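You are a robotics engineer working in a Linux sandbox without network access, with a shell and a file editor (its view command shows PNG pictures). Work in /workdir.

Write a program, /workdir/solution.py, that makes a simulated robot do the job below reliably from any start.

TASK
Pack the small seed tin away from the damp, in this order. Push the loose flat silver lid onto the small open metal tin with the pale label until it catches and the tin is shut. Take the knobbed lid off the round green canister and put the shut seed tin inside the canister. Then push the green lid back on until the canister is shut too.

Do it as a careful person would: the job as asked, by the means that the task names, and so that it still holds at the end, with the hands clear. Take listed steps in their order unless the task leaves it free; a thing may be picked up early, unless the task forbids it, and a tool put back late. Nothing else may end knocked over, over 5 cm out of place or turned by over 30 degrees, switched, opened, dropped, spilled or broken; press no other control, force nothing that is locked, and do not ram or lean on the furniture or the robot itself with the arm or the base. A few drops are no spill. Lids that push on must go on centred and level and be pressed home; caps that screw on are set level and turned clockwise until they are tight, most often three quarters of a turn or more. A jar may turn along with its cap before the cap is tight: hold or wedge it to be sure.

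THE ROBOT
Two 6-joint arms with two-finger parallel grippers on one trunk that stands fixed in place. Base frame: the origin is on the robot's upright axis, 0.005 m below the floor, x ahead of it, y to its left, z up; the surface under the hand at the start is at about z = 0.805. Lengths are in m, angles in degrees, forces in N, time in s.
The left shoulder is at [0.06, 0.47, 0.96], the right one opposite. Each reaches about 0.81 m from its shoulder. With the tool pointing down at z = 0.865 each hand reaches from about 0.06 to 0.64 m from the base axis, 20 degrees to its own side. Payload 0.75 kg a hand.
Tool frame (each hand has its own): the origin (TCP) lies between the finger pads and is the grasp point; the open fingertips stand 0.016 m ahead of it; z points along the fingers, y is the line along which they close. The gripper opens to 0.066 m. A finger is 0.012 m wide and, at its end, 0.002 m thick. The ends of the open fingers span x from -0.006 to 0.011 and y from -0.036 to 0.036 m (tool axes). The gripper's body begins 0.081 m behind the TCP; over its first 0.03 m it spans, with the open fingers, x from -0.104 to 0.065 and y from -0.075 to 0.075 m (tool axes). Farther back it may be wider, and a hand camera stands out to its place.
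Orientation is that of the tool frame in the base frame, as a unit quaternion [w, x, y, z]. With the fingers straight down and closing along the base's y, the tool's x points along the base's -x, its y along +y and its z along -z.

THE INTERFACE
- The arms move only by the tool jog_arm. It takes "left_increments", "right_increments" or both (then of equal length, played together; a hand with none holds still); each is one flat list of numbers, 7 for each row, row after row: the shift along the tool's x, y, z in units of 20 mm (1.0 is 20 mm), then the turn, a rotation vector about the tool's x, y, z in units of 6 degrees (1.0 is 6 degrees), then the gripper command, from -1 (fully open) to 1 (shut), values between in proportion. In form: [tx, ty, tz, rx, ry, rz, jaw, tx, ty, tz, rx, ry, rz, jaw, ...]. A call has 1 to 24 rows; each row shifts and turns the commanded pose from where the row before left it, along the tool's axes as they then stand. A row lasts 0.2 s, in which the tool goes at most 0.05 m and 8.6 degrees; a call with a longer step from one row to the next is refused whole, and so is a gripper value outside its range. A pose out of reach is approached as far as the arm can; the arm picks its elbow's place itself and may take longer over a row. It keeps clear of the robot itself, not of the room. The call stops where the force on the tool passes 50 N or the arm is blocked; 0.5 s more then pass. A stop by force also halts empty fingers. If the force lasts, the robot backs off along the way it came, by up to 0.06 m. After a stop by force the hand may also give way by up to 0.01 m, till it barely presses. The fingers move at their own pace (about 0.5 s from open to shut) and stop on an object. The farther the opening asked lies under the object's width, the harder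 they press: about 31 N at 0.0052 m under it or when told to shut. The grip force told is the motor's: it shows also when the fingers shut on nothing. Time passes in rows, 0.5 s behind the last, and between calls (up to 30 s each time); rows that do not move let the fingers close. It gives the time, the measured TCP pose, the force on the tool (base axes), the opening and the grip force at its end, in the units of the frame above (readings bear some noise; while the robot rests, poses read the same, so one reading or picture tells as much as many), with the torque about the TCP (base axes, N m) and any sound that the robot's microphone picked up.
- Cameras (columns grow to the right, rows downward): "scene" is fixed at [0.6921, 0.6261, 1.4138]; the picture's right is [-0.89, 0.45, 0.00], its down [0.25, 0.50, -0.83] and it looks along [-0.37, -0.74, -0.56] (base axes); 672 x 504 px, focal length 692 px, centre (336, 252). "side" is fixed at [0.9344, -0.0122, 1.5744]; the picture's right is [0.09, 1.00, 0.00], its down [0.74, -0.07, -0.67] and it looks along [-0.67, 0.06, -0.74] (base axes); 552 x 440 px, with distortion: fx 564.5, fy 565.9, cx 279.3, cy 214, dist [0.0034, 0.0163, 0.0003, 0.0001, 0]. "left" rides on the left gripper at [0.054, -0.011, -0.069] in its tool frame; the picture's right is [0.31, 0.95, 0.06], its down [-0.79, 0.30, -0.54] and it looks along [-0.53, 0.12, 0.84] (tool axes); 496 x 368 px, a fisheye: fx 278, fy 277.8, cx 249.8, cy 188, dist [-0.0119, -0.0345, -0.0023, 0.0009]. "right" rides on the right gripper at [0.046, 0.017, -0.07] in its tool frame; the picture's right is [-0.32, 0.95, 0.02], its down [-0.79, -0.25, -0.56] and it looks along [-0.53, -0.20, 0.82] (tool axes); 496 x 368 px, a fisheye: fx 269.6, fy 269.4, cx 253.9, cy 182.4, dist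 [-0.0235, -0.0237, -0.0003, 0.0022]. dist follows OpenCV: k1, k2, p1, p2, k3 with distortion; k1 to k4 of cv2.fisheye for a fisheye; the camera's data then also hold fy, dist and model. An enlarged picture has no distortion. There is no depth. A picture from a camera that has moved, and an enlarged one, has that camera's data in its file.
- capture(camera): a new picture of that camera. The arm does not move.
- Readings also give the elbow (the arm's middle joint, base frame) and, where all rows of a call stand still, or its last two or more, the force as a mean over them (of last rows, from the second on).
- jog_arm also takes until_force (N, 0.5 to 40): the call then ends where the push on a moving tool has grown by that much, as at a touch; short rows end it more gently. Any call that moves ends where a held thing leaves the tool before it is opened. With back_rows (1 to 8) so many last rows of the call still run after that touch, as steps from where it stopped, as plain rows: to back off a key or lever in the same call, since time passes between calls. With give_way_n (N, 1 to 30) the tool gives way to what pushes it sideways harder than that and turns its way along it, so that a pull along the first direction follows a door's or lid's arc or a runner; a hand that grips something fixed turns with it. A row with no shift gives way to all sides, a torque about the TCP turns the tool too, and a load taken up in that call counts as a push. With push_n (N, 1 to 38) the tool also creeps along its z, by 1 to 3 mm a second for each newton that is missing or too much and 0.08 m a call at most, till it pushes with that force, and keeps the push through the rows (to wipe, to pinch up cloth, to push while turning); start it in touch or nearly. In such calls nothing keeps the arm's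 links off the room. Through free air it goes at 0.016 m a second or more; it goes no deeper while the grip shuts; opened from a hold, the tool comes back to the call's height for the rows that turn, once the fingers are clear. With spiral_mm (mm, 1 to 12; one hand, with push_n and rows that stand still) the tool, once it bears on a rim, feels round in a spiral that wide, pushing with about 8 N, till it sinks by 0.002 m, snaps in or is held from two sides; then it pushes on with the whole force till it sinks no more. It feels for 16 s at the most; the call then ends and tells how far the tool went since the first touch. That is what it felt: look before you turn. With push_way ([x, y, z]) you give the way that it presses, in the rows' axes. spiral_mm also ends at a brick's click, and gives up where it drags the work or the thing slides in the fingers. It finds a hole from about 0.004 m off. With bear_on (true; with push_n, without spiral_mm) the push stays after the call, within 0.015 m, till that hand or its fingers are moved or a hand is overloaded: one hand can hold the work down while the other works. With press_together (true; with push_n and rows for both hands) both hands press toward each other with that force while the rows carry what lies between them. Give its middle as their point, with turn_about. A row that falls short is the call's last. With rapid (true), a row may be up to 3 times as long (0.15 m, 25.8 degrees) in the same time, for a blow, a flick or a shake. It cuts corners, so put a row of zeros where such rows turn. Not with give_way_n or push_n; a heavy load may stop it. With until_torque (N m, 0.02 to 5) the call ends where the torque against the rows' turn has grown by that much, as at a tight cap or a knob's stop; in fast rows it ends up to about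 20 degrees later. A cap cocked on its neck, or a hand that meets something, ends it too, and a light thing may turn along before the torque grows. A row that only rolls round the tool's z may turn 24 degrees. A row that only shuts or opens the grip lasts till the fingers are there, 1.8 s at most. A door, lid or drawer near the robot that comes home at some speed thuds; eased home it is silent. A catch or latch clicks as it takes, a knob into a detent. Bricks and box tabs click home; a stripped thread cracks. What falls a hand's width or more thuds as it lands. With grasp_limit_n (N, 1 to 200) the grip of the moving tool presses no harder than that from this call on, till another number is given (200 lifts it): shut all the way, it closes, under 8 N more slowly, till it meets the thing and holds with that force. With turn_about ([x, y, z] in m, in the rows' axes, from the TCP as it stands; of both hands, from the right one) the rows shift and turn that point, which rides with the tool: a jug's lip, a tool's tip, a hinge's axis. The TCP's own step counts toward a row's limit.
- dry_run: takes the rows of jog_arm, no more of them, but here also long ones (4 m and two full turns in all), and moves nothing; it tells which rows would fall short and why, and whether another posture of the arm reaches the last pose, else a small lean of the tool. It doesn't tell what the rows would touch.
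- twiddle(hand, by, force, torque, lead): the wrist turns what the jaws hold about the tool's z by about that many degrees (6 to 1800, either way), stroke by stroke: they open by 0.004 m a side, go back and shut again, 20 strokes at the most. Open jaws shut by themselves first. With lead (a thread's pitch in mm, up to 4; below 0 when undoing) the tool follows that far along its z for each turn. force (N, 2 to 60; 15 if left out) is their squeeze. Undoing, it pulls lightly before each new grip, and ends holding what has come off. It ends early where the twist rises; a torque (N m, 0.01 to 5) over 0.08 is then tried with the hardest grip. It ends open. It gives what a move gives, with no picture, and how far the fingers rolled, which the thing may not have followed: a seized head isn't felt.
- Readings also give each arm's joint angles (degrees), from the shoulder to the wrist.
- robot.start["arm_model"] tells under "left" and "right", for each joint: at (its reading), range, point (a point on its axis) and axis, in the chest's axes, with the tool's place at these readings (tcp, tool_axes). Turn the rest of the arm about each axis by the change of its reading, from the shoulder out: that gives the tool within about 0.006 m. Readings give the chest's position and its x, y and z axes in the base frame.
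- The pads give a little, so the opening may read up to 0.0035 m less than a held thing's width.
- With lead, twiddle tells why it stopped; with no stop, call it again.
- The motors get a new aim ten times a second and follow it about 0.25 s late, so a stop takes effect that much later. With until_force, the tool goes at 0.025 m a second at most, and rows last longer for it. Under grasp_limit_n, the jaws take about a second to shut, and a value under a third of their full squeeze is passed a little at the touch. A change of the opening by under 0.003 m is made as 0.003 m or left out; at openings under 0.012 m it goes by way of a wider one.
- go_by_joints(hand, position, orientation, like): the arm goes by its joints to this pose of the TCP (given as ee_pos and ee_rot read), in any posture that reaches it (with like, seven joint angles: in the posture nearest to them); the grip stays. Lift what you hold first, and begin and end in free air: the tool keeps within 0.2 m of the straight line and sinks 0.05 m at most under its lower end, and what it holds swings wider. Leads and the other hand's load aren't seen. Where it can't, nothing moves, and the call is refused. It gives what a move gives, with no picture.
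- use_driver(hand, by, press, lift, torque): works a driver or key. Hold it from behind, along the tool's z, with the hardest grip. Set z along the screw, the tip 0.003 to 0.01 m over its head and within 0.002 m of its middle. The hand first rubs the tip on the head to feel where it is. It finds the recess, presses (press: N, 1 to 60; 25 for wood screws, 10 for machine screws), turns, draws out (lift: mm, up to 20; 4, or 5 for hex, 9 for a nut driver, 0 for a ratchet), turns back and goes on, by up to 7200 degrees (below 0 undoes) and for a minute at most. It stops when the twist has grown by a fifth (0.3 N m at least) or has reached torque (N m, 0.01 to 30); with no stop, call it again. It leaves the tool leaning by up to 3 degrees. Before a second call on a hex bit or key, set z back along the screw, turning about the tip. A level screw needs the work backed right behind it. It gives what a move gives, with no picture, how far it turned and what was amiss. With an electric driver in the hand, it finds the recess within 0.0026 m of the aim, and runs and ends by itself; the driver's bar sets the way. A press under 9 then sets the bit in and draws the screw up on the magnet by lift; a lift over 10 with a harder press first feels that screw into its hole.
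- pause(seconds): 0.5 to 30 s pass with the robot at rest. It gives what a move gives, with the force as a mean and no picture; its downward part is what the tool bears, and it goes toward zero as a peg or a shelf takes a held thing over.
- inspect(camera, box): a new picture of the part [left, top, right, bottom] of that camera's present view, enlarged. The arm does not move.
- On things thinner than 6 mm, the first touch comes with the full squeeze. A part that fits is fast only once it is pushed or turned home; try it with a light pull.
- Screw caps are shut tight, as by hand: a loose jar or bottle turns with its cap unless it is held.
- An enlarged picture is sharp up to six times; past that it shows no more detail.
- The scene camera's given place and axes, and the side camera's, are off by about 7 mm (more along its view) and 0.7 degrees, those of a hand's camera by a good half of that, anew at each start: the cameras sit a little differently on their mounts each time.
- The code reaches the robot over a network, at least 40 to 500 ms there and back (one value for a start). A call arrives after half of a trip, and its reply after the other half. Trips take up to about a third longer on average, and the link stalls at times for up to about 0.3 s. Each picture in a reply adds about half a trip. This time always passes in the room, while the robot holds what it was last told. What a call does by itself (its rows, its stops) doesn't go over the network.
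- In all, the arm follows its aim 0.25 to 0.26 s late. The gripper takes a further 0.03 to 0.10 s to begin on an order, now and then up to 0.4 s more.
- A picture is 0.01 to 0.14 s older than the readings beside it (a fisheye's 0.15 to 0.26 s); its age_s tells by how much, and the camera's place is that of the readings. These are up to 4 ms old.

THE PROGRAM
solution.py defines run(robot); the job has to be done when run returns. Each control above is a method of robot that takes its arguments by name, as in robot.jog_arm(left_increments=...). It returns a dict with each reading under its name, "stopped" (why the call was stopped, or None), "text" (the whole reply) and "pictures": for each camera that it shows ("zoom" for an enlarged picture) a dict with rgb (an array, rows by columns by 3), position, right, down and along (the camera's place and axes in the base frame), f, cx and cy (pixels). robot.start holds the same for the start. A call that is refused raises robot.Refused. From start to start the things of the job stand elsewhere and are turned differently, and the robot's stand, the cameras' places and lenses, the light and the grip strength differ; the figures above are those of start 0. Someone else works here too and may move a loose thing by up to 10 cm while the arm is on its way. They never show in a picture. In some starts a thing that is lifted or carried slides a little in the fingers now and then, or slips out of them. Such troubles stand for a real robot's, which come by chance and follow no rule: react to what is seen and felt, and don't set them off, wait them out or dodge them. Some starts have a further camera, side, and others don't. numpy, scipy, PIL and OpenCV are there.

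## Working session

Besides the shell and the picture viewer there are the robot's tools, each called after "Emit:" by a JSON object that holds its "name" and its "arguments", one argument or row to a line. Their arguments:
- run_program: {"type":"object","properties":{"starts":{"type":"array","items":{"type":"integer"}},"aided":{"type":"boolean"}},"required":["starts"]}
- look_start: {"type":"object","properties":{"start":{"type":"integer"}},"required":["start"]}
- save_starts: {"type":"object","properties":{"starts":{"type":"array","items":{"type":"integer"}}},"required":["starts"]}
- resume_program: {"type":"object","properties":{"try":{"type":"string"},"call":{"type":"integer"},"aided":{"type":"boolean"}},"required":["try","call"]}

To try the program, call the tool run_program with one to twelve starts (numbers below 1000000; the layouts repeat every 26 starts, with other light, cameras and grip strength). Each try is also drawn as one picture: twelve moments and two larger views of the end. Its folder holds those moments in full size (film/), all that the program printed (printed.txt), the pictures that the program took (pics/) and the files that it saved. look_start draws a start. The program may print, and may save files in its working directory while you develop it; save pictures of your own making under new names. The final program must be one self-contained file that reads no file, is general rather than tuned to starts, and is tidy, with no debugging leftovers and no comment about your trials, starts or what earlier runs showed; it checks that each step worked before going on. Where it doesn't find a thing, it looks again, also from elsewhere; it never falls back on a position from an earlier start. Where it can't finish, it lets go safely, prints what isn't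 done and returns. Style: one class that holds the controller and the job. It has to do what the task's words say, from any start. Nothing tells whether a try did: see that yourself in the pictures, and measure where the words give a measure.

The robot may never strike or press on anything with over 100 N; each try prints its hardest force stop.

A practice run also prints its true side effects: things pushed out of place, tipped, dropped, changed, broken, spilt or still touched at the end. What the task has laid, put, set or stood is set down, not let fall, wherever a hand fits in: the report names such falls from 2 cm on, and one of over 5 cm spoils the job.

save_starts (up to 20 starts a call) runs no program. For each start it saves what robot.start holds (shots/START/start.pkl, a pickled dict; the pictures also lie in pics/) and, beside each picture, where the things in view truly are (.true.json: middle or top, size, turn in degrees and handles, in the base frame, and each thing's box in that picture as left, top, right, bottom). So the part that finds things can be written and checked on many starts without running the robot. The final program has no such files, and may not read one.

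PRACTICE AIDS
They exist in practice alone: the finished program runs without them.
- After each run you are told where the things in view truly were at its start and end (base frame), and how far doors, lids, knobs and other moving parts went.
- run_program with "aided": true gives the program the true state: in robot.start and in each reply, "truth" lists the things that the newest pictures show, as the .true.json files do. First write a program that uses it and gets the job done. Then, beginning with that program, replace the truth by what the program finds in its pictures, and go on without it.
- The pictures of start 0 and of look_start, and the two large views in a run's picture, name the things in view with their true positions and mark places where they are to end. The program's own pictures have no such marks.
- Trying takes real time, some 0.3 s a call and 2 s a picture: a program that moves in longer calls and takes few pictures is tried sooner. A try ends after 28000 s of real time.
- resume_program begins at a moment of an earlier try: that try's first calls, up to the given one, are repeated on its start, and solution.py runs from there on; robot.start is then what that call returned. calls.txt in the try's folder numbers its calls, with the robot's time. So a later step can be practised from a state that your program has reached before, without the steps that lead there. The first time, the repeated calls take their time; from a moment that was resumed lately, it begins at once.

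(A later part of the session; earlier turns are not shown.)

Emit:
{"name": "run_program", "arguments": {
  "starts": [33,34,35,36,37,38,39,40,41,42,43,44],
  "aided": true
}}

```text
start 33: the program ran to its end; ended at 551 s after 274 calls; force stops 0; side effects: none; picture: runs/021_start33/film.png
truly, at the start (base frame, m): marigold seed tin middle [0.539, 0.039, 0.833], turned -88.0 degrees; storage tin middle [0.517, 0.27, 0.849], turned 114.0 degrees; lid middle [0.517, 0.27, 0.902], turned 114.0 degrees; grow bag rim middle [0.425, 0.651, 0.997]; open grow bag middle [0.425, 0.651, 0.881], turned -85.0 degrees; plant label middle [0.632, -0.562, 0.805], turned -112.0 degrees; ball of twine middle [0.709, -0.695, 0.839], turned -85.0 degrees; small spray bottle middle [0.704, -0.851, 0.917], turned 115.0 degrees; small spray bottle trigger middle [0.717, -0.879, 0.985], turned to -0.0 degrees (shut 0.0, open 20.0)
truly, at the end (base frame, m): marigold seed tin middle [0.535, 0.264, 0.837], turned -78.0 degrees; storage tin middle [0.527, 0.271, 0.849], turned 113.0 degrees; lid middle [0.527, 0.271, 0.902], turned 113.0 degrees; tin lid middle [0.535, 0.264, 0.863], turned -54.0 degrees; grow bag rim middle [0.425, 0.651, 0.997]
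truly, parts that move: small spray bottle trigger turns from 0 (shut) to 20 (open) degrees: -0 at the start, -0 to -0 on the way, -0 at the end
[49] Setback: the seed tin does not show where it was.
[274] The shut seed tin is in the shut canister.

start 34: the program ran to its end; ended at 382 s after 234 calls; force stops 0; side effects: none; picture: runs/021_start34/film.png
truly, at the start (base frame, m): marigold seed tin middle [0.605, -0.1, 0.831], turned 64.0 degrees; storage tin middle [0.478, 0.145, 0.847], turned 136.0 degrees; lid middle [0.478, 0.145, 0.9], turned 136.0 degrees; tin lid middle [0.451, -0.154, 0.808], turned -40.0 degrees
truly, at the end (base frame, m): marigold seed tin middle [0.493, 0.135, 0.835], turned 93.0 degrees; storage tin middle [0.484, 0.138, 0.847], turned 136.0 degrees; lid middle [0.484, 0.138, 0.9], turned 136.0 degrees; tin lid middle [0.493, 0.135, 0.861], turned -13.0 degrees; bark crumb middle [0.607, 0.243, 0.803], turned 82.0 degrees
[234] The shut seed tin is in the shut canister.

start 35: the program ran to its end; ended at 433 s after 239 calls; force stops 0; side effects: none; picture: runs/021_start35/film.png
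truly, at the start (base frame, m): marigold seed tin middle [0.435, -0.036, 0.835], turned 7.0 degrees; storage tin middle [0.561, 0.03, 0.851], turned 103.0 degrees; tin lid middle [0.474, -0.164, 0.812], turned -105.0 degrees; lid middle [0.561, 0.03, 0.904], turned 103.0 degrees
truly, at the end (base frame, m): marigold seed tin middle [0.581, 0.022, 0.839], turned 10.0 degrees; storage tin middle [0.568, 0.027, 0.851], turned 104.0 degrees; grow bag rim middle [0.4, 0.625, 0.998]; lid middle [0.568, 0.027, 0.904], turned 101.0 degrees
[15] Setback: the seed tin does not show where it was.
[239] The shut seed tin is in the shut canister.

start 36: the program ran to its end; ended at 486 s after 237 calls; force stops 0; side effects: none; picture: runs/021_start36/film.png
truly, at the start (base frame, m): marigold seed tin middle [0.589, -0.107, 0.83], turned 117.0 degrees; storage tin middle [0.526, 0.085, 0.846], turned -37.0 degrees; tin lid middle [0.475, -0.155, 0.807], turned -154.0 degrees; lid middle [0.526, 0.085, 0.899], turned -37.0 degrees
truly, at the end (base frame, m): marigold seed tin middle [0.534, 0.063, 0.834], turned 96.0 degrees; storage tin middle [0.534, 0.077, 0.846], turned -39.0 degrees; lid middle [0.534, 0.077, 0.899], turned -39.0 degrees; tin lid middle [0.534, 0.063, 0.86], turned -178.0 degrees
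[13] Setback: the seed tin does not show where it was.
[237] The shut seed tin is in the shut canister.

start 37: the program ran to its end; ended at 349 s after 191 calls; force stops 0; side effects: none; picture: runs/021_start37/film.png
truly, at the start (base frame, m): marigold seed tin middle [0.498, 0.009, 0.83], turned 179.0 degrees; storage tin middle [0.451, 0.192, 0.846], turned -13.0 degrees; lid middle [0.451, 0.192, 0.899], turned -13.0 degrees; tin lid middle [0.412, -0.17, 0.808], turned -138.0 degrees
truly, at the end (base frame, m): marigold seed tin middle [0.468, 0.178, 0.834], turned -177.0 degrees; storage tin middle [0.458, 0.186, 0.846], turned -19.0 degrees; lid middle [0.458, 0.186, 0.899], turned -12.0 degrees; tin lid middle [0.468, 0.178, 0.86], turned -126.0 degrees; grow bag rim middle [0.434, 0.637, 0.994]
[191] The shut seed tin is in the shut canister.

start 38: the program ran to its end; ended at 381 s after 209 calls; force stops 0; side effects: none; picture: runs/021_start38/film.png
truly, at the start (base frame, m): marigold seed tin middle [0.575, 0.032, 0.82], turned 133.0 degrees; storage tin middle [0.422, 0.205, 0.836], turned -131.0 degrees; lid middle [0.422, 0.205, 0.889], turned -131.0 degrees; tin lid middle [0.456, -0.174, 0.798], turned -56.0 degrees; grow bag rim middle [0.521, 0.625, 0.984]
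truly, at the end (base frame, m): marigold seed tin middle [0.429, 0.197, 0.824], turned 115.0 degrees; storage tin middle [0.429, 0.202, 0.836], turned -132.0 degrees; lid middle [0.429, 0.201, 0.889], turned -133.0 degrees; tin lid middle [0.429, 0.197, 0.85], turned -43.0 degrees
solution.py:1099: RuntimeWarning: invalid value encountered in arccos
  after('choose_axes', lambda s, r, arm, st, lo, *a, **k: len(lo) < 4 and say(' axes', arm.name[0], 'lean', round(np.degrees(np.arccos(-r[0][2, 2]))), 'swing', [round(np.degrees(np.arctan2(*outward(R)[1::-1]) - bearing_from(arm, x[0]))) for R, x in zip(r, st)]))
[209] The shut seed tin is in the shut canister.

start 39: the program ran to its end; ended at 440 s after 235 calls; force stops 0; side effects: none; picture: runs/021_start39/film.png
truly, at the start (base frame, m): marigold seed tin middle [0.492, -0.057, 0.825], turned 130.0 degrees; storage tin middle [0.613, 0.22, 0.841], turned -32.0 degrees; lid middle [0.613, 0.22, 0.894], turned -32.0 degrees; tin lid middle [0.56, -0.162, 0.803], turned -119.0 degrees
truly, at the end (base frame, m): marigold seed tin middle [0.629, 0.21, 0.829], turned 154.0 degrees; storage tin middle [0.62, 0.213, 0.841], turned -31.0 degrees; lid middle [0.62, 0.213, 0.894], turned -32.0 degrees; tin lid middle [0.629, 0.21, 0.855], turned -79.0 degrees
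[235] The shut seed tin is in the shut canister.

start 40: the program ran to its end; ended at 375 s after 222 calls; force stops 0; side effects: none; picture: runs/021_start40/film.png
truly, at the start (base frame, m): marigold seed tin middle [0.479, -0.043, 0.832], turned -17.0 degrees; storage tin middle [0.427, 0.101, 0.848], turned -90.0 degrees; lid middle [0.427, 0.101, 0.901], turned -90.0 degrees; tin lid middle [0.492, -0.188, 0.809], turned -116.0 degrees
truly, at the end (base frame, m): marigold seed tin middle [0.437, 0.088, 0.836], turned 19.0 degrees; storage tin middle [0.431, 0.092, 0.848], turned -89.0 degrees; lid middle [0.431, 0.093, 0.9], turned -89.0 degrees; tin lid middle [0.437, 0.088, 0.862], turned -71.0 degrees; grow bag rim middle [0.43, 0.617, 0.995]
[222] The shut seed tin is in the shut canister.

start 41: the program ran to its end; ended at 382 s after 220 calls; force stops 0; side effects: none; picture: runs/021_start41/film.png
truly, at the start (base frame, m): marigold seed tin middle [0.539, -0.013, 0.827], turned -12.0 degrees; storage tin middle [0.609, 0.155, 0.843], turned -73.0 degrees; lid middle [0.609, 0.155, 0.896], turned -73.0 degrees; tin lid middle [0.511, -0.27, 0.805], turned -123.0 degrees
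truly, at the end (base frame, m): marigold seed tin middle [0.624, 0.148, 0.831], turned 12.0 degrees; storage tin middle [0.617, 0.153, 0.843], turned -73.0 degrees; grow bag rim middle [0.436, 0.533, 0.991]; open grow bag middle [0.436, 0.533, 0.875], turned -84.0 degrees; lid middle [0.617, 0.153, 0.896], turned -72.0 degrees; tin lid middle [0.624, 0.148, 0.857], turned -81.0 degrees
[220] The shut seed tin is in the shut canister.

start 42: the program ran to its end; ended at 336 s after 201 calls; force stops 0; side effects: none; picture: runs/021_start42/film.png
truly, at the start (base frame, m): marigold seed tin middle [0.494, -0.063, 0.822], turned -149.0 degrees; storage tin middle [0.425, 0.12, 0.838], turned 42.0 degrees; lid middle [0.425, 0.12, 0.891], turned 42.0 degrees; tin lid middle [0.46, -0.237, 0.799], turned -36.0 degrees
truly, at the end (base frame, m): marigold seed tin middle [0.437, 0.11, 0.826], turned -134.0 degrees; storage tin middle [0.431, 0.117, 0.838], turned 40.0 degrees; lid middle [0.431, 0.117, 0.891], turned 41.0 degrees; tin lid middle [0.437, 0.11, 0.852], turned -5.0 degrees; grow bag rim middle [0.494, 0.56, 0.986]; open grow bag middle [0.494, 0.561, 0.869], turned -93.0 degrees
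solution.py:1099: RuntimeWarning: invalid value encountered in arccos
  after('choose_axes', lambda s, r, arm, st, lo, *a, **k: len(lo) < 4 and say(' axes', arm.name[0], 'lean', round(np.degrees(np.arccos(-r[0][2, 2]))), 'swing', [round(np.degrees(np.arctan2(*outward(R)[1::-1]) - bearing_from(arm, x[0]))) for R, x in zip(r, st)]))
[201] The shut seed tin is in the shut canister.

start 43: the program ran to its end; ended at 377 s after 214 calls; force stops 0; side effects: none; picture: runs/021_start43/film.png
truly, at the start (base frame, m): marigold seed tin middle [0.406, -0.001, 0.828], turned -64.0 degrees; storage tin middle [0.401, 0.141, 0.844], turned 81.0 degrees; lid middle [0.401, 0.141, 0.897], turned 81.0 degrees; tin lid middle [0.428, -0.234, 0.806], turned -150.0 degrees
truly, at the end (base frame, m): marigold seed tin middle [0.404, 0.132, 0.832], turned -43.0 degrees; storage tin middle [0.403, 0.129, 0.844], turned 81.0 degrees; lid middle [0.403, 0.129, 0.897], turned 81.0 degrees; tin lid middle [0.404, 0.132, 0.858], turned -101.0 degrees; grow bag rim middle [0.501, 0.567, 0.992]; open grow bag middle [0.501, 0.568, 0.876], turned -95.0 degrees
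[14] Setback: the seed tin does not show where it was.
[214] The shut seed tin is in the shut canister.

start 44: the program ran to its end; ended at 451 s after 269 calls; force stops 0; side effects: none; picture: runs/021_start44/film.png
truly, at the start (base frame, m): marigold seed tin middle [0.568, -0.017, 0.839], turned 30.0 degrees; storage tin middle [0.563, 0.165, 0.855], turned 103.0 degrees; lid middle [0.563, 0.165, 0.908], turned 103.0 degrees; small spray bottle trigger middle [0.706, -0.796, 0.99], turned to -0.0 degrees (shut 0.0, open 20.0); small spray bottle middle [0.693, -0.768, 0.922], turned 115.0 degrees; ball of twine middle [0.725, -0.651, 0.845], turned -38.0 degrees; plant label middle [0.627, -0.494, 0.811], turned -80.0 degrees; tin lid middle [0.483, -0.065, 0.816], turned -27.0 degrees
truly, at the end (base frame, m): marigold seed tin middle [0.579, 0.159, 0.843], turned 45.0 degrees; storage tin middle [0.571, 0.162, 0.855], turned 103.0 degrees; lid middle [0.571, 0.162, 0.908], turned 102.0 degrees; tin lid middle [0.579, 0.159, 0.869], turned -7.0 degrees
truly, parts that move: small spray bottle trigger turns from 0 (shut) to 20 (open) degrees: -0 at the start, -0 to -0 on the way, -0 at the end
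[14] Setback: the seed tin does not show where it was.
[269] The shut seed tin is in the shut canister.
```

```bash
cd /workdir && wc -l dev/main.py && sed -n 1,380p dev/main.py
```

```text
1009 dev/main.py
"""Shuts the seed tin, stands it in the green canister and shuts the canister.

Every thing of the job is round, so each is found by matching its rings and walls to the edges in a
picture: roughly in all cameras, then closely by the hand that is about to touch it. A lid goes on
tilted, hooks the wall with its low side and is levelled while it pushes, which centres it; it is
then pressed home with the fingertips until it snaps. A thing's place is the middle of its foot.
"""
from types import SimpleNamespace as Record

import cv2
import numpy as np
from scipy.spatial.transform import Rotation

UP = np.array([0.0, 0.0, 1.0])


# ---------------------------------------------------------------- geometry

def length(vectors):
    return np.linalg.norm(vectors, axis=-1)


def unit(vectors):
    return vectors / length(vectors)[..., None]


def apart(a, b):
    """Level distance between places."""
    return length((a - b)[..., :2])


def turn(rotvec):
    return Rotation.from_rotvec(rotvec).as_matrix()


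def rotvec_of(axes):
    return Rotation.from_matrix(axes).as_rotvec()


def turn_between(a, b):
    axis = np.cross(a, b)
    return turn(axis * np.arctan2(length(axis), a @ b) / (length(axis) + 1e-12))


def grid(half_sizes, step):
    ranges = [np.arange(-round(half / step), round(half / step) + 1) * step for half in half_sizes]
    return np.stack(np.meshgrid(*ranges, indexing="ij"), -1).reshape(-1, 3)


def cylinder_points(radius, low, high):
    angles = np.linspace(0, 2 * np.pi, 24, endpoint=False)
    return np.array([[radius * np.cos(a), radius * np.sin(a), z] for z in (low, high) for a in angles])


# ---------------------------------------------------------------- the things

# How the colour changes from the inside of an edge to its outside.
CUES = {"any": (0, 0, 0), "dark": (1 / 3, 1 / 3, 1 / 3), "green": (0.6, -1, 0.4), "wood": (-1, 0.5, 0.5)}


def ring(radius, height, side="all", cue="any", bevel=0.0, weight=1.0):
    return Record(kind="ring", radius=radius, height=height, side=side, cue=CUES[cue], bevel=bevel, weight=weight)


def wall(radius, low, high, cue="any", weight=1.0):
    return Record(kind="wall", radius=radius, low=low, high=high, cue=CUES[cue], weight=weight)


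def tin_edges(top):
    return [wall(0.027, 0.004, top - 0.004, weight=0.6), ring(0.027, 0.0005, "near", weight=0.6)]


def rim_edges(radius, height):
    return [ring(radius - 0.0008, height, "near", "dark"), ring(radius - 0.0002, height, "far", "dark")]


def tin_lid_edges(foot):
    return [ring(0.0282, foot + 0.012, "far", bevel=0.001), ring(0.0287, foot + 0.0127, "near", weight=0.5),
            ring(0.0295, foot, "near", weight=0.7)]


def can_edges(top):
    return [wall(0.048, 0.005, top - 0.005, "green"), ring(0.046, 0.002, "near", "green", bevel=0.002)]


def can_lid_edges(foot, skirt_cue, skirt_weight):
    return [ring(0.0445, foot + 0.014, "far", "green", bevel=0.006), wall(0.0505, foot + 0.002, foot + 0.014, "green"),
            ring(0.0505, foot, "near", skirt_cue, weight=skirt_weight),
            ring(0.0055, foot + 0.039, cue="wood", bevel=0.0055)]


# grip is the height at which the pads take the thing, width what they then read; covers are discs
# (radius, height) that hide the edges below them; depth is how far a lid goes down over the rim.
OPEN_TIN = Record(radius=0.027, height=0.058, grip=0.046, width=0.053, covers=[],
                  edges=tin_edges(0.058) + rim_edges(0.027, 0.058))
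SHUT_TIN = Record(radius=0.0295, height=0.0615, grip=0.058, width=0.058, covers=[(0.0295, 0.0485)],
                  edges=tin_edges(0.0485) + tin_lid_edges(0.0485))
TIN_LID = Record(radius=0.0295, height=0.013, grip=0.01, width=0.058, depth=0.0085, covers=[],
                 edges=tin_lid_edges(0.0))
OPEN_CAN = Record(radius=0.048, height=0.09, floor=0.004, covers=[],
                  edges=can_edges(0.09) + rim_edges(0.048, 0.09))
SHUT_CAN = Record(radius=0.0505, height=0.12, grip=0.112, width=0.019, covers=[(0.0505, 0.076), (0.01, 0.113)],
                  edges=can_edges(0.076) + can_lid_edges(0.076, "any", 0.3))
CAN_LID = Record(radius=0.0505, height=0.044, grip=0.036, width=0.019, depth=0.013,
                 covers=[(0.0505, 0.0), (0.01, 0.037)], edges=can_lid_edges(0.0, "green", 1.0))

# The part of the bench top that is searched, at about the height given for it.
BENCH_STEP, BENCH_SHAPE = 0.004, (121, 221)
BENCH = np.array([0.52, 0.0, 0.8]) + grid([0.24, 0.44, 0], BENCH_STEP)


# ---------------------------------------------------------------- pictures

def make_view(picture):
    u, _, vt = np.linalg.svd(np.array([picture["right"], picture["down"], picture["along"]], float).T)
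    image = cv2.GaussianBlur(np.asarray(picture["rgb"], np.float32), (0, 0), 0.9)
    slope = np.sqrt(np.square(np.gradient(image, axis=(0, 1))).sum(0).mean(-1))
    return Record(image=image, slope=slope, clear=np.pad(np.ones(np.array(image.shape[:2]) - 8, np.uint8), 4),
                  eye=np.array(picture["position"], float), axes=u @ vt,
                  focal=np.array([picture["f"], picture.get("fy", picture["f"])], float),
                  centre=np.array([picture["cx"], picture["cy"]], float) - 0.5,
                  dist=np.array(picture.get("dist", []), float), fisheye=picture.get("model") == "fisheye")


def project(view, points):
    local, k = (points - view.eye) @ view.axes, view.dist
    if view.fisheye:
        off_axis = length(local[..., :2]) + 1e-12
        angle = np.arctan2(off_axis, local[..., 2])
        scale = np.polyval([k[3], k[2], k[1], k[0], 1], np.minimum(angle * angle, 1.7))
        plane = local[..., :2] * (angle * scale / off_axis)[..., None]
    else:
        plane = local[..., :2] / np.maximum(local[..., 2:], 1e-3)
        if len(k):
            plane = plane * np.polyval([k[4], k[1], k[0], 1], np.minimum((plane * plane).sum(-1, keepdims=True), 1))
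    return plane * view.focal + view.centre


def sample(image, pixels):
    flat = np.clip(pixels, -9, 9999).astype(np.float32).reshape(-1, pixels.shape[-2], 2)
    parts = [cv2.remap(image, flat[i:i + 30000], None, cv2.INTER_LINEAR) for i in range(0, len(flat), 30000)]
    return np.concatenate(parts).reshape(pixels.shape[:-1] + image.shape[2:])


def hide(view, points):
    """Leaves the hull of these points out of all matching in the view."""
    hull = cv2.convexHull(np.clip(project(view, points), -9999, 9999).round().astype(np.int32))
    cv2.fillPoly(view.clear, [hull], 0)
    cv2.polylines(view.clear, [hull], True, 0, 9)


def hide_thing(view, shape, place, up=UP):
    points = [cylinder_points(edge.radius + edge.bevel + 0.001, edge.height, edge.height + edge.bevel)
              for edge in shape.edges if edge.kind == "ring"]
    hide(view, place + np.concatenate(points) @ turn_between(UP, up).T)


def outline(shape, eye, spacing):
    """Points, tangents, colour cues and weights (0 if hidden) of a shape's edges, seen from eye in its frame."""
    far, high = length(eye[..., None, :2]) + 1e-9, eye[..., 2:]
    bearing = np.arctan2(eye[..., 1:2], eye[..., :1])
    points, tangents, cues, weights = [], [], [], []
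    for edge in shape.edges:
        if edge.kind == "ring":
            count = max(12, int(2 * np.pi * (edge.radius + edge.bevel) / spacing))
            around = np.linspace(0, 2 * np.pi, count, endpoint=False)
            out, above = far * np.cos(around) - edge.radius, high - edge.height
            slope = np.arctan2(above, out) - np.arccos(np.minimum(edge.bevel / np.hypot(out, above), 1))
            radius, height = edge.radius + edge.bevel * np.cos(slope), edge.height + edge.bevel * np.sin(slope)
            angle = bearing + around
            tangent = np.stack([-np.sin(angle), np.cos(angle), 0 * angle], -1)
            visible = {"all": out < np.inf, "near": out > edge.bevel, "far": out <= edge.bevel}[edge.side]
        else:
            count = max(2, int((edge.high - edge.low) / spacing))
            sign = np.repeat([1.0, -1.0], count)
            angle = bearing + sign * np.arccos(np.minimum(edge.radius / far, 1))
            radius, height = edge.radius, np.tile(np.linspace(edge.low, edge.high, count), 2) + 0 * angle
            tangent = np.stack([0 * angle, 0 * angle, sign + 0 * angle], -1)
            visible = far + 0 * angle > 1.1 * edge.radius
        point = np.stack([radius * np.cos(angle), radius * np.sin(angle), height], -1)
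        for cover_radius, cover_height in shape.covers:
            share = (cover_height - height) / (high - height)
            cut = point[..., :2] + share[..., None] * (eye[..., None, :2] - point[..., :2])
            visible = visible & ((cover_height - height < 0.003) | (length(cut) > cover_radius))
        points.append(point)
        tangents.append(tangent)
        weights.append(edge.weight * visible)
        cues += [edge.cue] * angle.shape[-1]
    return np.concatenate(points, -2), np.concatenate(tangents, -2), np.float32(cues), np.concatenate(weights, -1)


def trace(view, points, tangents):
    """Pixels of edge points, and the outward normals of the edges there."""
    pixels = project(view, points)
    along = project(view, points + 1e-4 * tangents) - pixels + 1e-12
    return pixels, unit(np.stack([-along[..., 1], along[..., 0]], -1))


def strength(step, cues):
    """Size of colour steps, as far as they go the way of their cues."""
    size = np.sqrt((step * step).mean(-1))
    return np.where(cues.any(-1), np.minimum(size, 3 * np.maximum((step * cues).sum(-1), 0)), size)


def find_edges(view, pixels, normals, cues, reach):
    """Offset and strength of the likeliest edge within reach along each normal."""
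    steps = np.arange(-reach - 2, reach + 2.01, 0.5)
    line = pixels[:, None] + normals[:, None] * steps[:, None]
    side = 1.5 * normals[:, None, ::-1] * [1, -1]
    profile = sum(sample(view.image, line + sign * side) for sign in (-1, 0, 1)) / 3
    power = strength(profile[:, 2:] - profile[:, :-2], cues[:, None])
    before, here, after, steps = power[:, :-2], power[:, 1:-1], power[:, 2:], steps[2:-2]
    peaks = (here >= before) & (here > after) & (here > 1.5) & (sample(view.clear, line[:, 2:-2]) > 0)
    best = (peaks * np.sqrt(here) * np.exp(-1.5 * (steps / reach) ** 2)).argmax(1)
    at = np.arange(len(pixels)), best
    bend = np.minimum(before[at] - 2 * here[at] + after[at], -1e-6)
    return (steps[best] + 0.25 * (before[at] - after[at]) / bend) * peaks[at], here[at] * peaks[at]


def edge_motion(view, points, normals, moves):
    """How many pixels each edge point goes along its normal for a unit of each move."""
    pixels = project(view, points)
    return np.stack([((project(view, points + 1e-5 * move) - pixels) * normals).sum(1) / 1e-5 for move in moves], 1)


def score(view, shape, places, up, slack, least_share=0.7):
    """How well (0 to 1) the shape's edges show at each place; slack is how far off they may lie."""
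    frame, scores = turn_between(UP, up), []
    gap = max(1.2, slack * view.focal[0] / length(places.mean(0) - view.eye))
    image = cv2.GaussianBlur(view.image, (0, 0), gap / 2)
    sharpest = 4 * cv2.dilate(view.slope, np.ones((2 * int(gap) + 1,) * 2))  # caps the soft edges of shadows
    for batch in np.array_split(places, len(places) // 500 + 1):
        points, tangents, cues, weights = outline(shape, (view.eye - batch) @ frame, 0.002 + 2.4 * slack)
        pixels, normals = trace(view, points @ frame.T + batch[:, None], tangents @ frame.T)
        across = strength(sample(image, pixels + gap * normals) - sample(image, pixels - gap * normals), cues)
        side = gap * normals[..., ::-1] * [1, -1]
        along = strength(sample(image, pixels + side) - sample(image, pixels - side), 0 * cues)
        match = np.clip(across - 2 * along, 0, sample(sharpest, pixels)) / (across + 10)
        seen = sample(view.clear, pixels) * weights
        scores.append((match * seen).sum(-1) / np.maximum(seen.sum(-1), least_share * weights.sum(-1)))
    return np.concatenate(scores)


def best_places(places, scores, spacing, count):
    """The best places that lie this far from each other, with their scores."""
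    found = []
    for _ in range(count):
        found.append((places[scores.argmax()], scores.max()))
        scores = scores - (length(places - found[-1][0]) < spacing)
    return found


def search(view, shape, guess, up, half_sizes, least_share=0.7):
    """The few best places for the shape in a box about the guess, with their scores."""
    places = guess + grid(half_sizes, 0.003)
    likeliest = best_places(places, score(view, shape, places, up, 0.002, least_share), 0.0035, 50)
    near = grid(np.minimum(half_sizes, 0.0018), 0.0009)
    places = np.concatenate([place + near[length(near) < 0.0021] for place, _ in likeliest])
    return best_places(places, score(view, shape, places, up, 0.0007, least_share), 0.005, 5)


def candidates(view, shape):
    """The few places on the bench where the shape may stand, with their scores."""
    places = BENCH[sample(view.clear, project(view, BENCH + shape.height / 2 * UP)) > 0]
    if not len(places):
        return []
    found = []
    for best, _ in best_places(places, score(view, shape, places, UP, 0.0025), 0.03, 4):
        ray = unit(best - view.eye)
        near = np.concatenate([best + depth * ray + grid([0.003, 0.003, 0], 0.001)
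                               for depth in np.linspace(-0.03, 0.03, 9)])
        found.append((best, score(view, shape, near, UP, 0.001).max()))
    return found


def fit(view, shape, place, up):
    """Refines a thing's place and axis on the view's edges; also gives the share of its edges that were found."""
    prior_up = up
    stiffness = 1 / np.array([0.02] * 3 + [np.radians(1.5 if shape is TIN_LID else 3.0)] * 2) ** 2
    for reach in 0.002 * np.repeat([1, 0.7, 0.5, 0.35, 0.25], [4, 2, 2, 2, 2]):
        frame = turn_between(UP, up)
        points, tangents, cues, weights = outline(shape, (view.eye - place) @ frame, 0.0015)
        points, tangents = points @ frame.T, tangents @ frame.T
        pixels, normals = trace(view, points + place, tangents)
        weights = weights * sample(view.clear, pixels)
        span = max(2.0, reach * view.focal[0] / length(points.mean(0) + place - view.eye))
        offsets, power = find_edges(view, pixels, normals, cues, span)
        moves = [*np.eye(3), np.cross(frame[:, 0], points), np.cross(frame[:, 1], points)]
        rows = edge_motion(view, points + place, normals, moves)
        pull = stiffness * np.r_[0, 0, 0, (np.cross(up, prior_up) @ frame)[:2]]
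        misfit = offsets * 2.5 / span
        for _ in range(4):
            trust = weights * power / (power + 4) / (1 + misfit ** 2) ** 2
            change = np.linalg.solve((rows.T * trust) @ rows + np.diag(stiffness), rows.T @ (trust * offsets) + pull)
            misfit = (offsets - rows @ change) * 2.5 / span
        place, up = place + change[:3], turn(frame[:, :2] @ change[3:]) @ up
    return dict(place=place, up=up, support=weights[(np.abs(misfit) < 1) & (power > 0)].sum() / (weights.sum() + 1e-9))


def measure(view, shape, guesses, half_sizes):
    """The best of the fits that begin near these guesses (place, axis)."""
    fits = [Record(match=match, **fit(view, shape, place, up))
            for guess, up in guesses for place, match in search(view, shape, guess, up, half_sizes)]
    return max(fits, key=lambda found: found.support + 0.5 * found.match)


def bare_bench(view, middle):
    """Which points of BENCH show in the view with the colour that the bench has round this middle."""
    pixels = project(view, BENCH)
    colours, seen = sample(view.image, pixels) + 5, sample(view.clear, pixels) > 0
    near = seen & (apart(BENCH, middle) < 0.13)
    if near.sum() < 500:
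        return np.zeros(len(BENCH), bool)
    ratio = np.log(colours / np.percentile(colours[near], 60, axis=0))
    return seen & (np.abs(ratio.mean(1)) < 0.22) & (np.ptp(ratio, axis=1) < 0.1)


# ---------------------------------------------------------------- the hand (tool frame)

FULL_OPENING = 0.066
PAD = np.array([0.003, 0.0, 0.009])
TIP = np.array([0.003, 0.0, 0.0158])
TIP_HALF_WIDTH = 0.005
# Straight edges and hull of the open finger on the +y side.
FINGER_EDGES = 0.001 * np.array([[[6.6, 33.24, 15.8], [-0.1, 33.24, 15.8]],
                                 [[-2.25, 33.42, 13.95], [-7.09, 34.75, 0.4]],
                                 [[-7.64, 34.9, -1.14], [-12.59, 36.25, -15.0]],
                                 [[11.38, 42.29, 0.0], [8.48, 36.47, 13.9]],
                                 [[14.42, 48.76, -15.0], [11.38, 42.29, 0.0]]])
FINGER_HULL = 0.001 * np.array([[8.1, 33.24, 15.8], [-1.6, 33.24, 15.8], [-12.6, 36.3, -15], [-25, 39.6, -50],
                                [0, 50, -55], [22, 66, -50], [14.4, 48.8, -15], [11.4, 42.3, 0], [8.1, 35.7, 15.8]])
# Balls (x, y, z, radius) that enclose the open fingers, the gripper's body and the camera.
HAND_BALLS = 0.001 * np.array([[x, side * y, z, radius] for side in (1, -1) for x, y, z, radius in (
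    (3, 35, 9, 7), (2, 38, -4, 10), (1, 42, -20, 14), (0, 48, -45, 22), (0, 55, -75, 25), (54, 10, -82, 20))])


def fit_mount(view):
    """The shift of a hand camera (view in the tool frame) that makes the open fingers match, and how well."""
    points = np.linspace(FINGER_EDGES[:, 0], FINGER_EDGES[:, 1], 10).reshape(-1, 3)
    tangents = np.tile(unit(FINGER_EDGES[:, 1] - FINGER_EDGES[:, 0]), (10, 1))
    points, tangents = np.vstack([points, points * [1, -1, 1]]), np.vstack([tangents, tangents * [-1, 1, -1]])
    shifts = (grid([0.011, 0.011, 0.009], 0.001) * [1, 1, 2]) @ view.axes.T
    pixels, normals = trace(view, points - shifts[:, None], tangents)
    grey = np.minimum(view.image.mean(2), 140)
    contrast = sum(sample(grey, pixels + gap * normals) - sample(grey, pixels - gap * normals) for gap in (3, 8))
    shift = shifts[contrast.mean(1).argmax()]
    for reach in (8, 5, 3, 3):
        pixels, normals = trace(view, points - shift, tangents)
        offsets, power = find_edges(view, pixels, normals, np.tile(CUES["dark"], (len(points), 1)), reach)
        rows = edge_motion(view, points - shift, normals, -np.eye(3))
        trust = (power > 8) / (1 + (2 * offsets / reach) ** 2)
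        shift = shift + np.linalg.lstsq(rows * trust[:, None], offsets * trust, rcond=None)[0]
    return shift, np.mean((power > 8) & (np.abs(offsets) < 1))


def tool_axes(heading, lean):
    """Fingers down, then leaning toward the heading; they close along a level line."""
    return turn(heading * UP) @ turn([0, np.pi - lean, 0])


def outward(axes):
    """The heading of such axes as a level unit vector."""
    return unit(np.cross(axes[:, 1], UP))


# ---------------------------------------------------------------- the arm

JOINTS = [0, 1, 3, 4, 5, 6]
WRIST_TO_TCP, WRIST_REACH = 0.2, 0.585
STIFFNESS = np.array([43, 265, 227, 10.4, 37, 10.4])  # N m for each radian that a joint trails its aim
PITCH_JOINTS = np.array([False, True, True, False, True, False])


def read_pose(reading, name):
    w, x, y, z = reading[name + "_ee_rot"]
    return np.array(reading[name + "_ee_pos"], float), Rotation.from_quat([x, y, z, w]).as_matrix()


def make_arm(start, name):
    model, chest = start["arm_model"][name], start["chest position"][2] * UP
```

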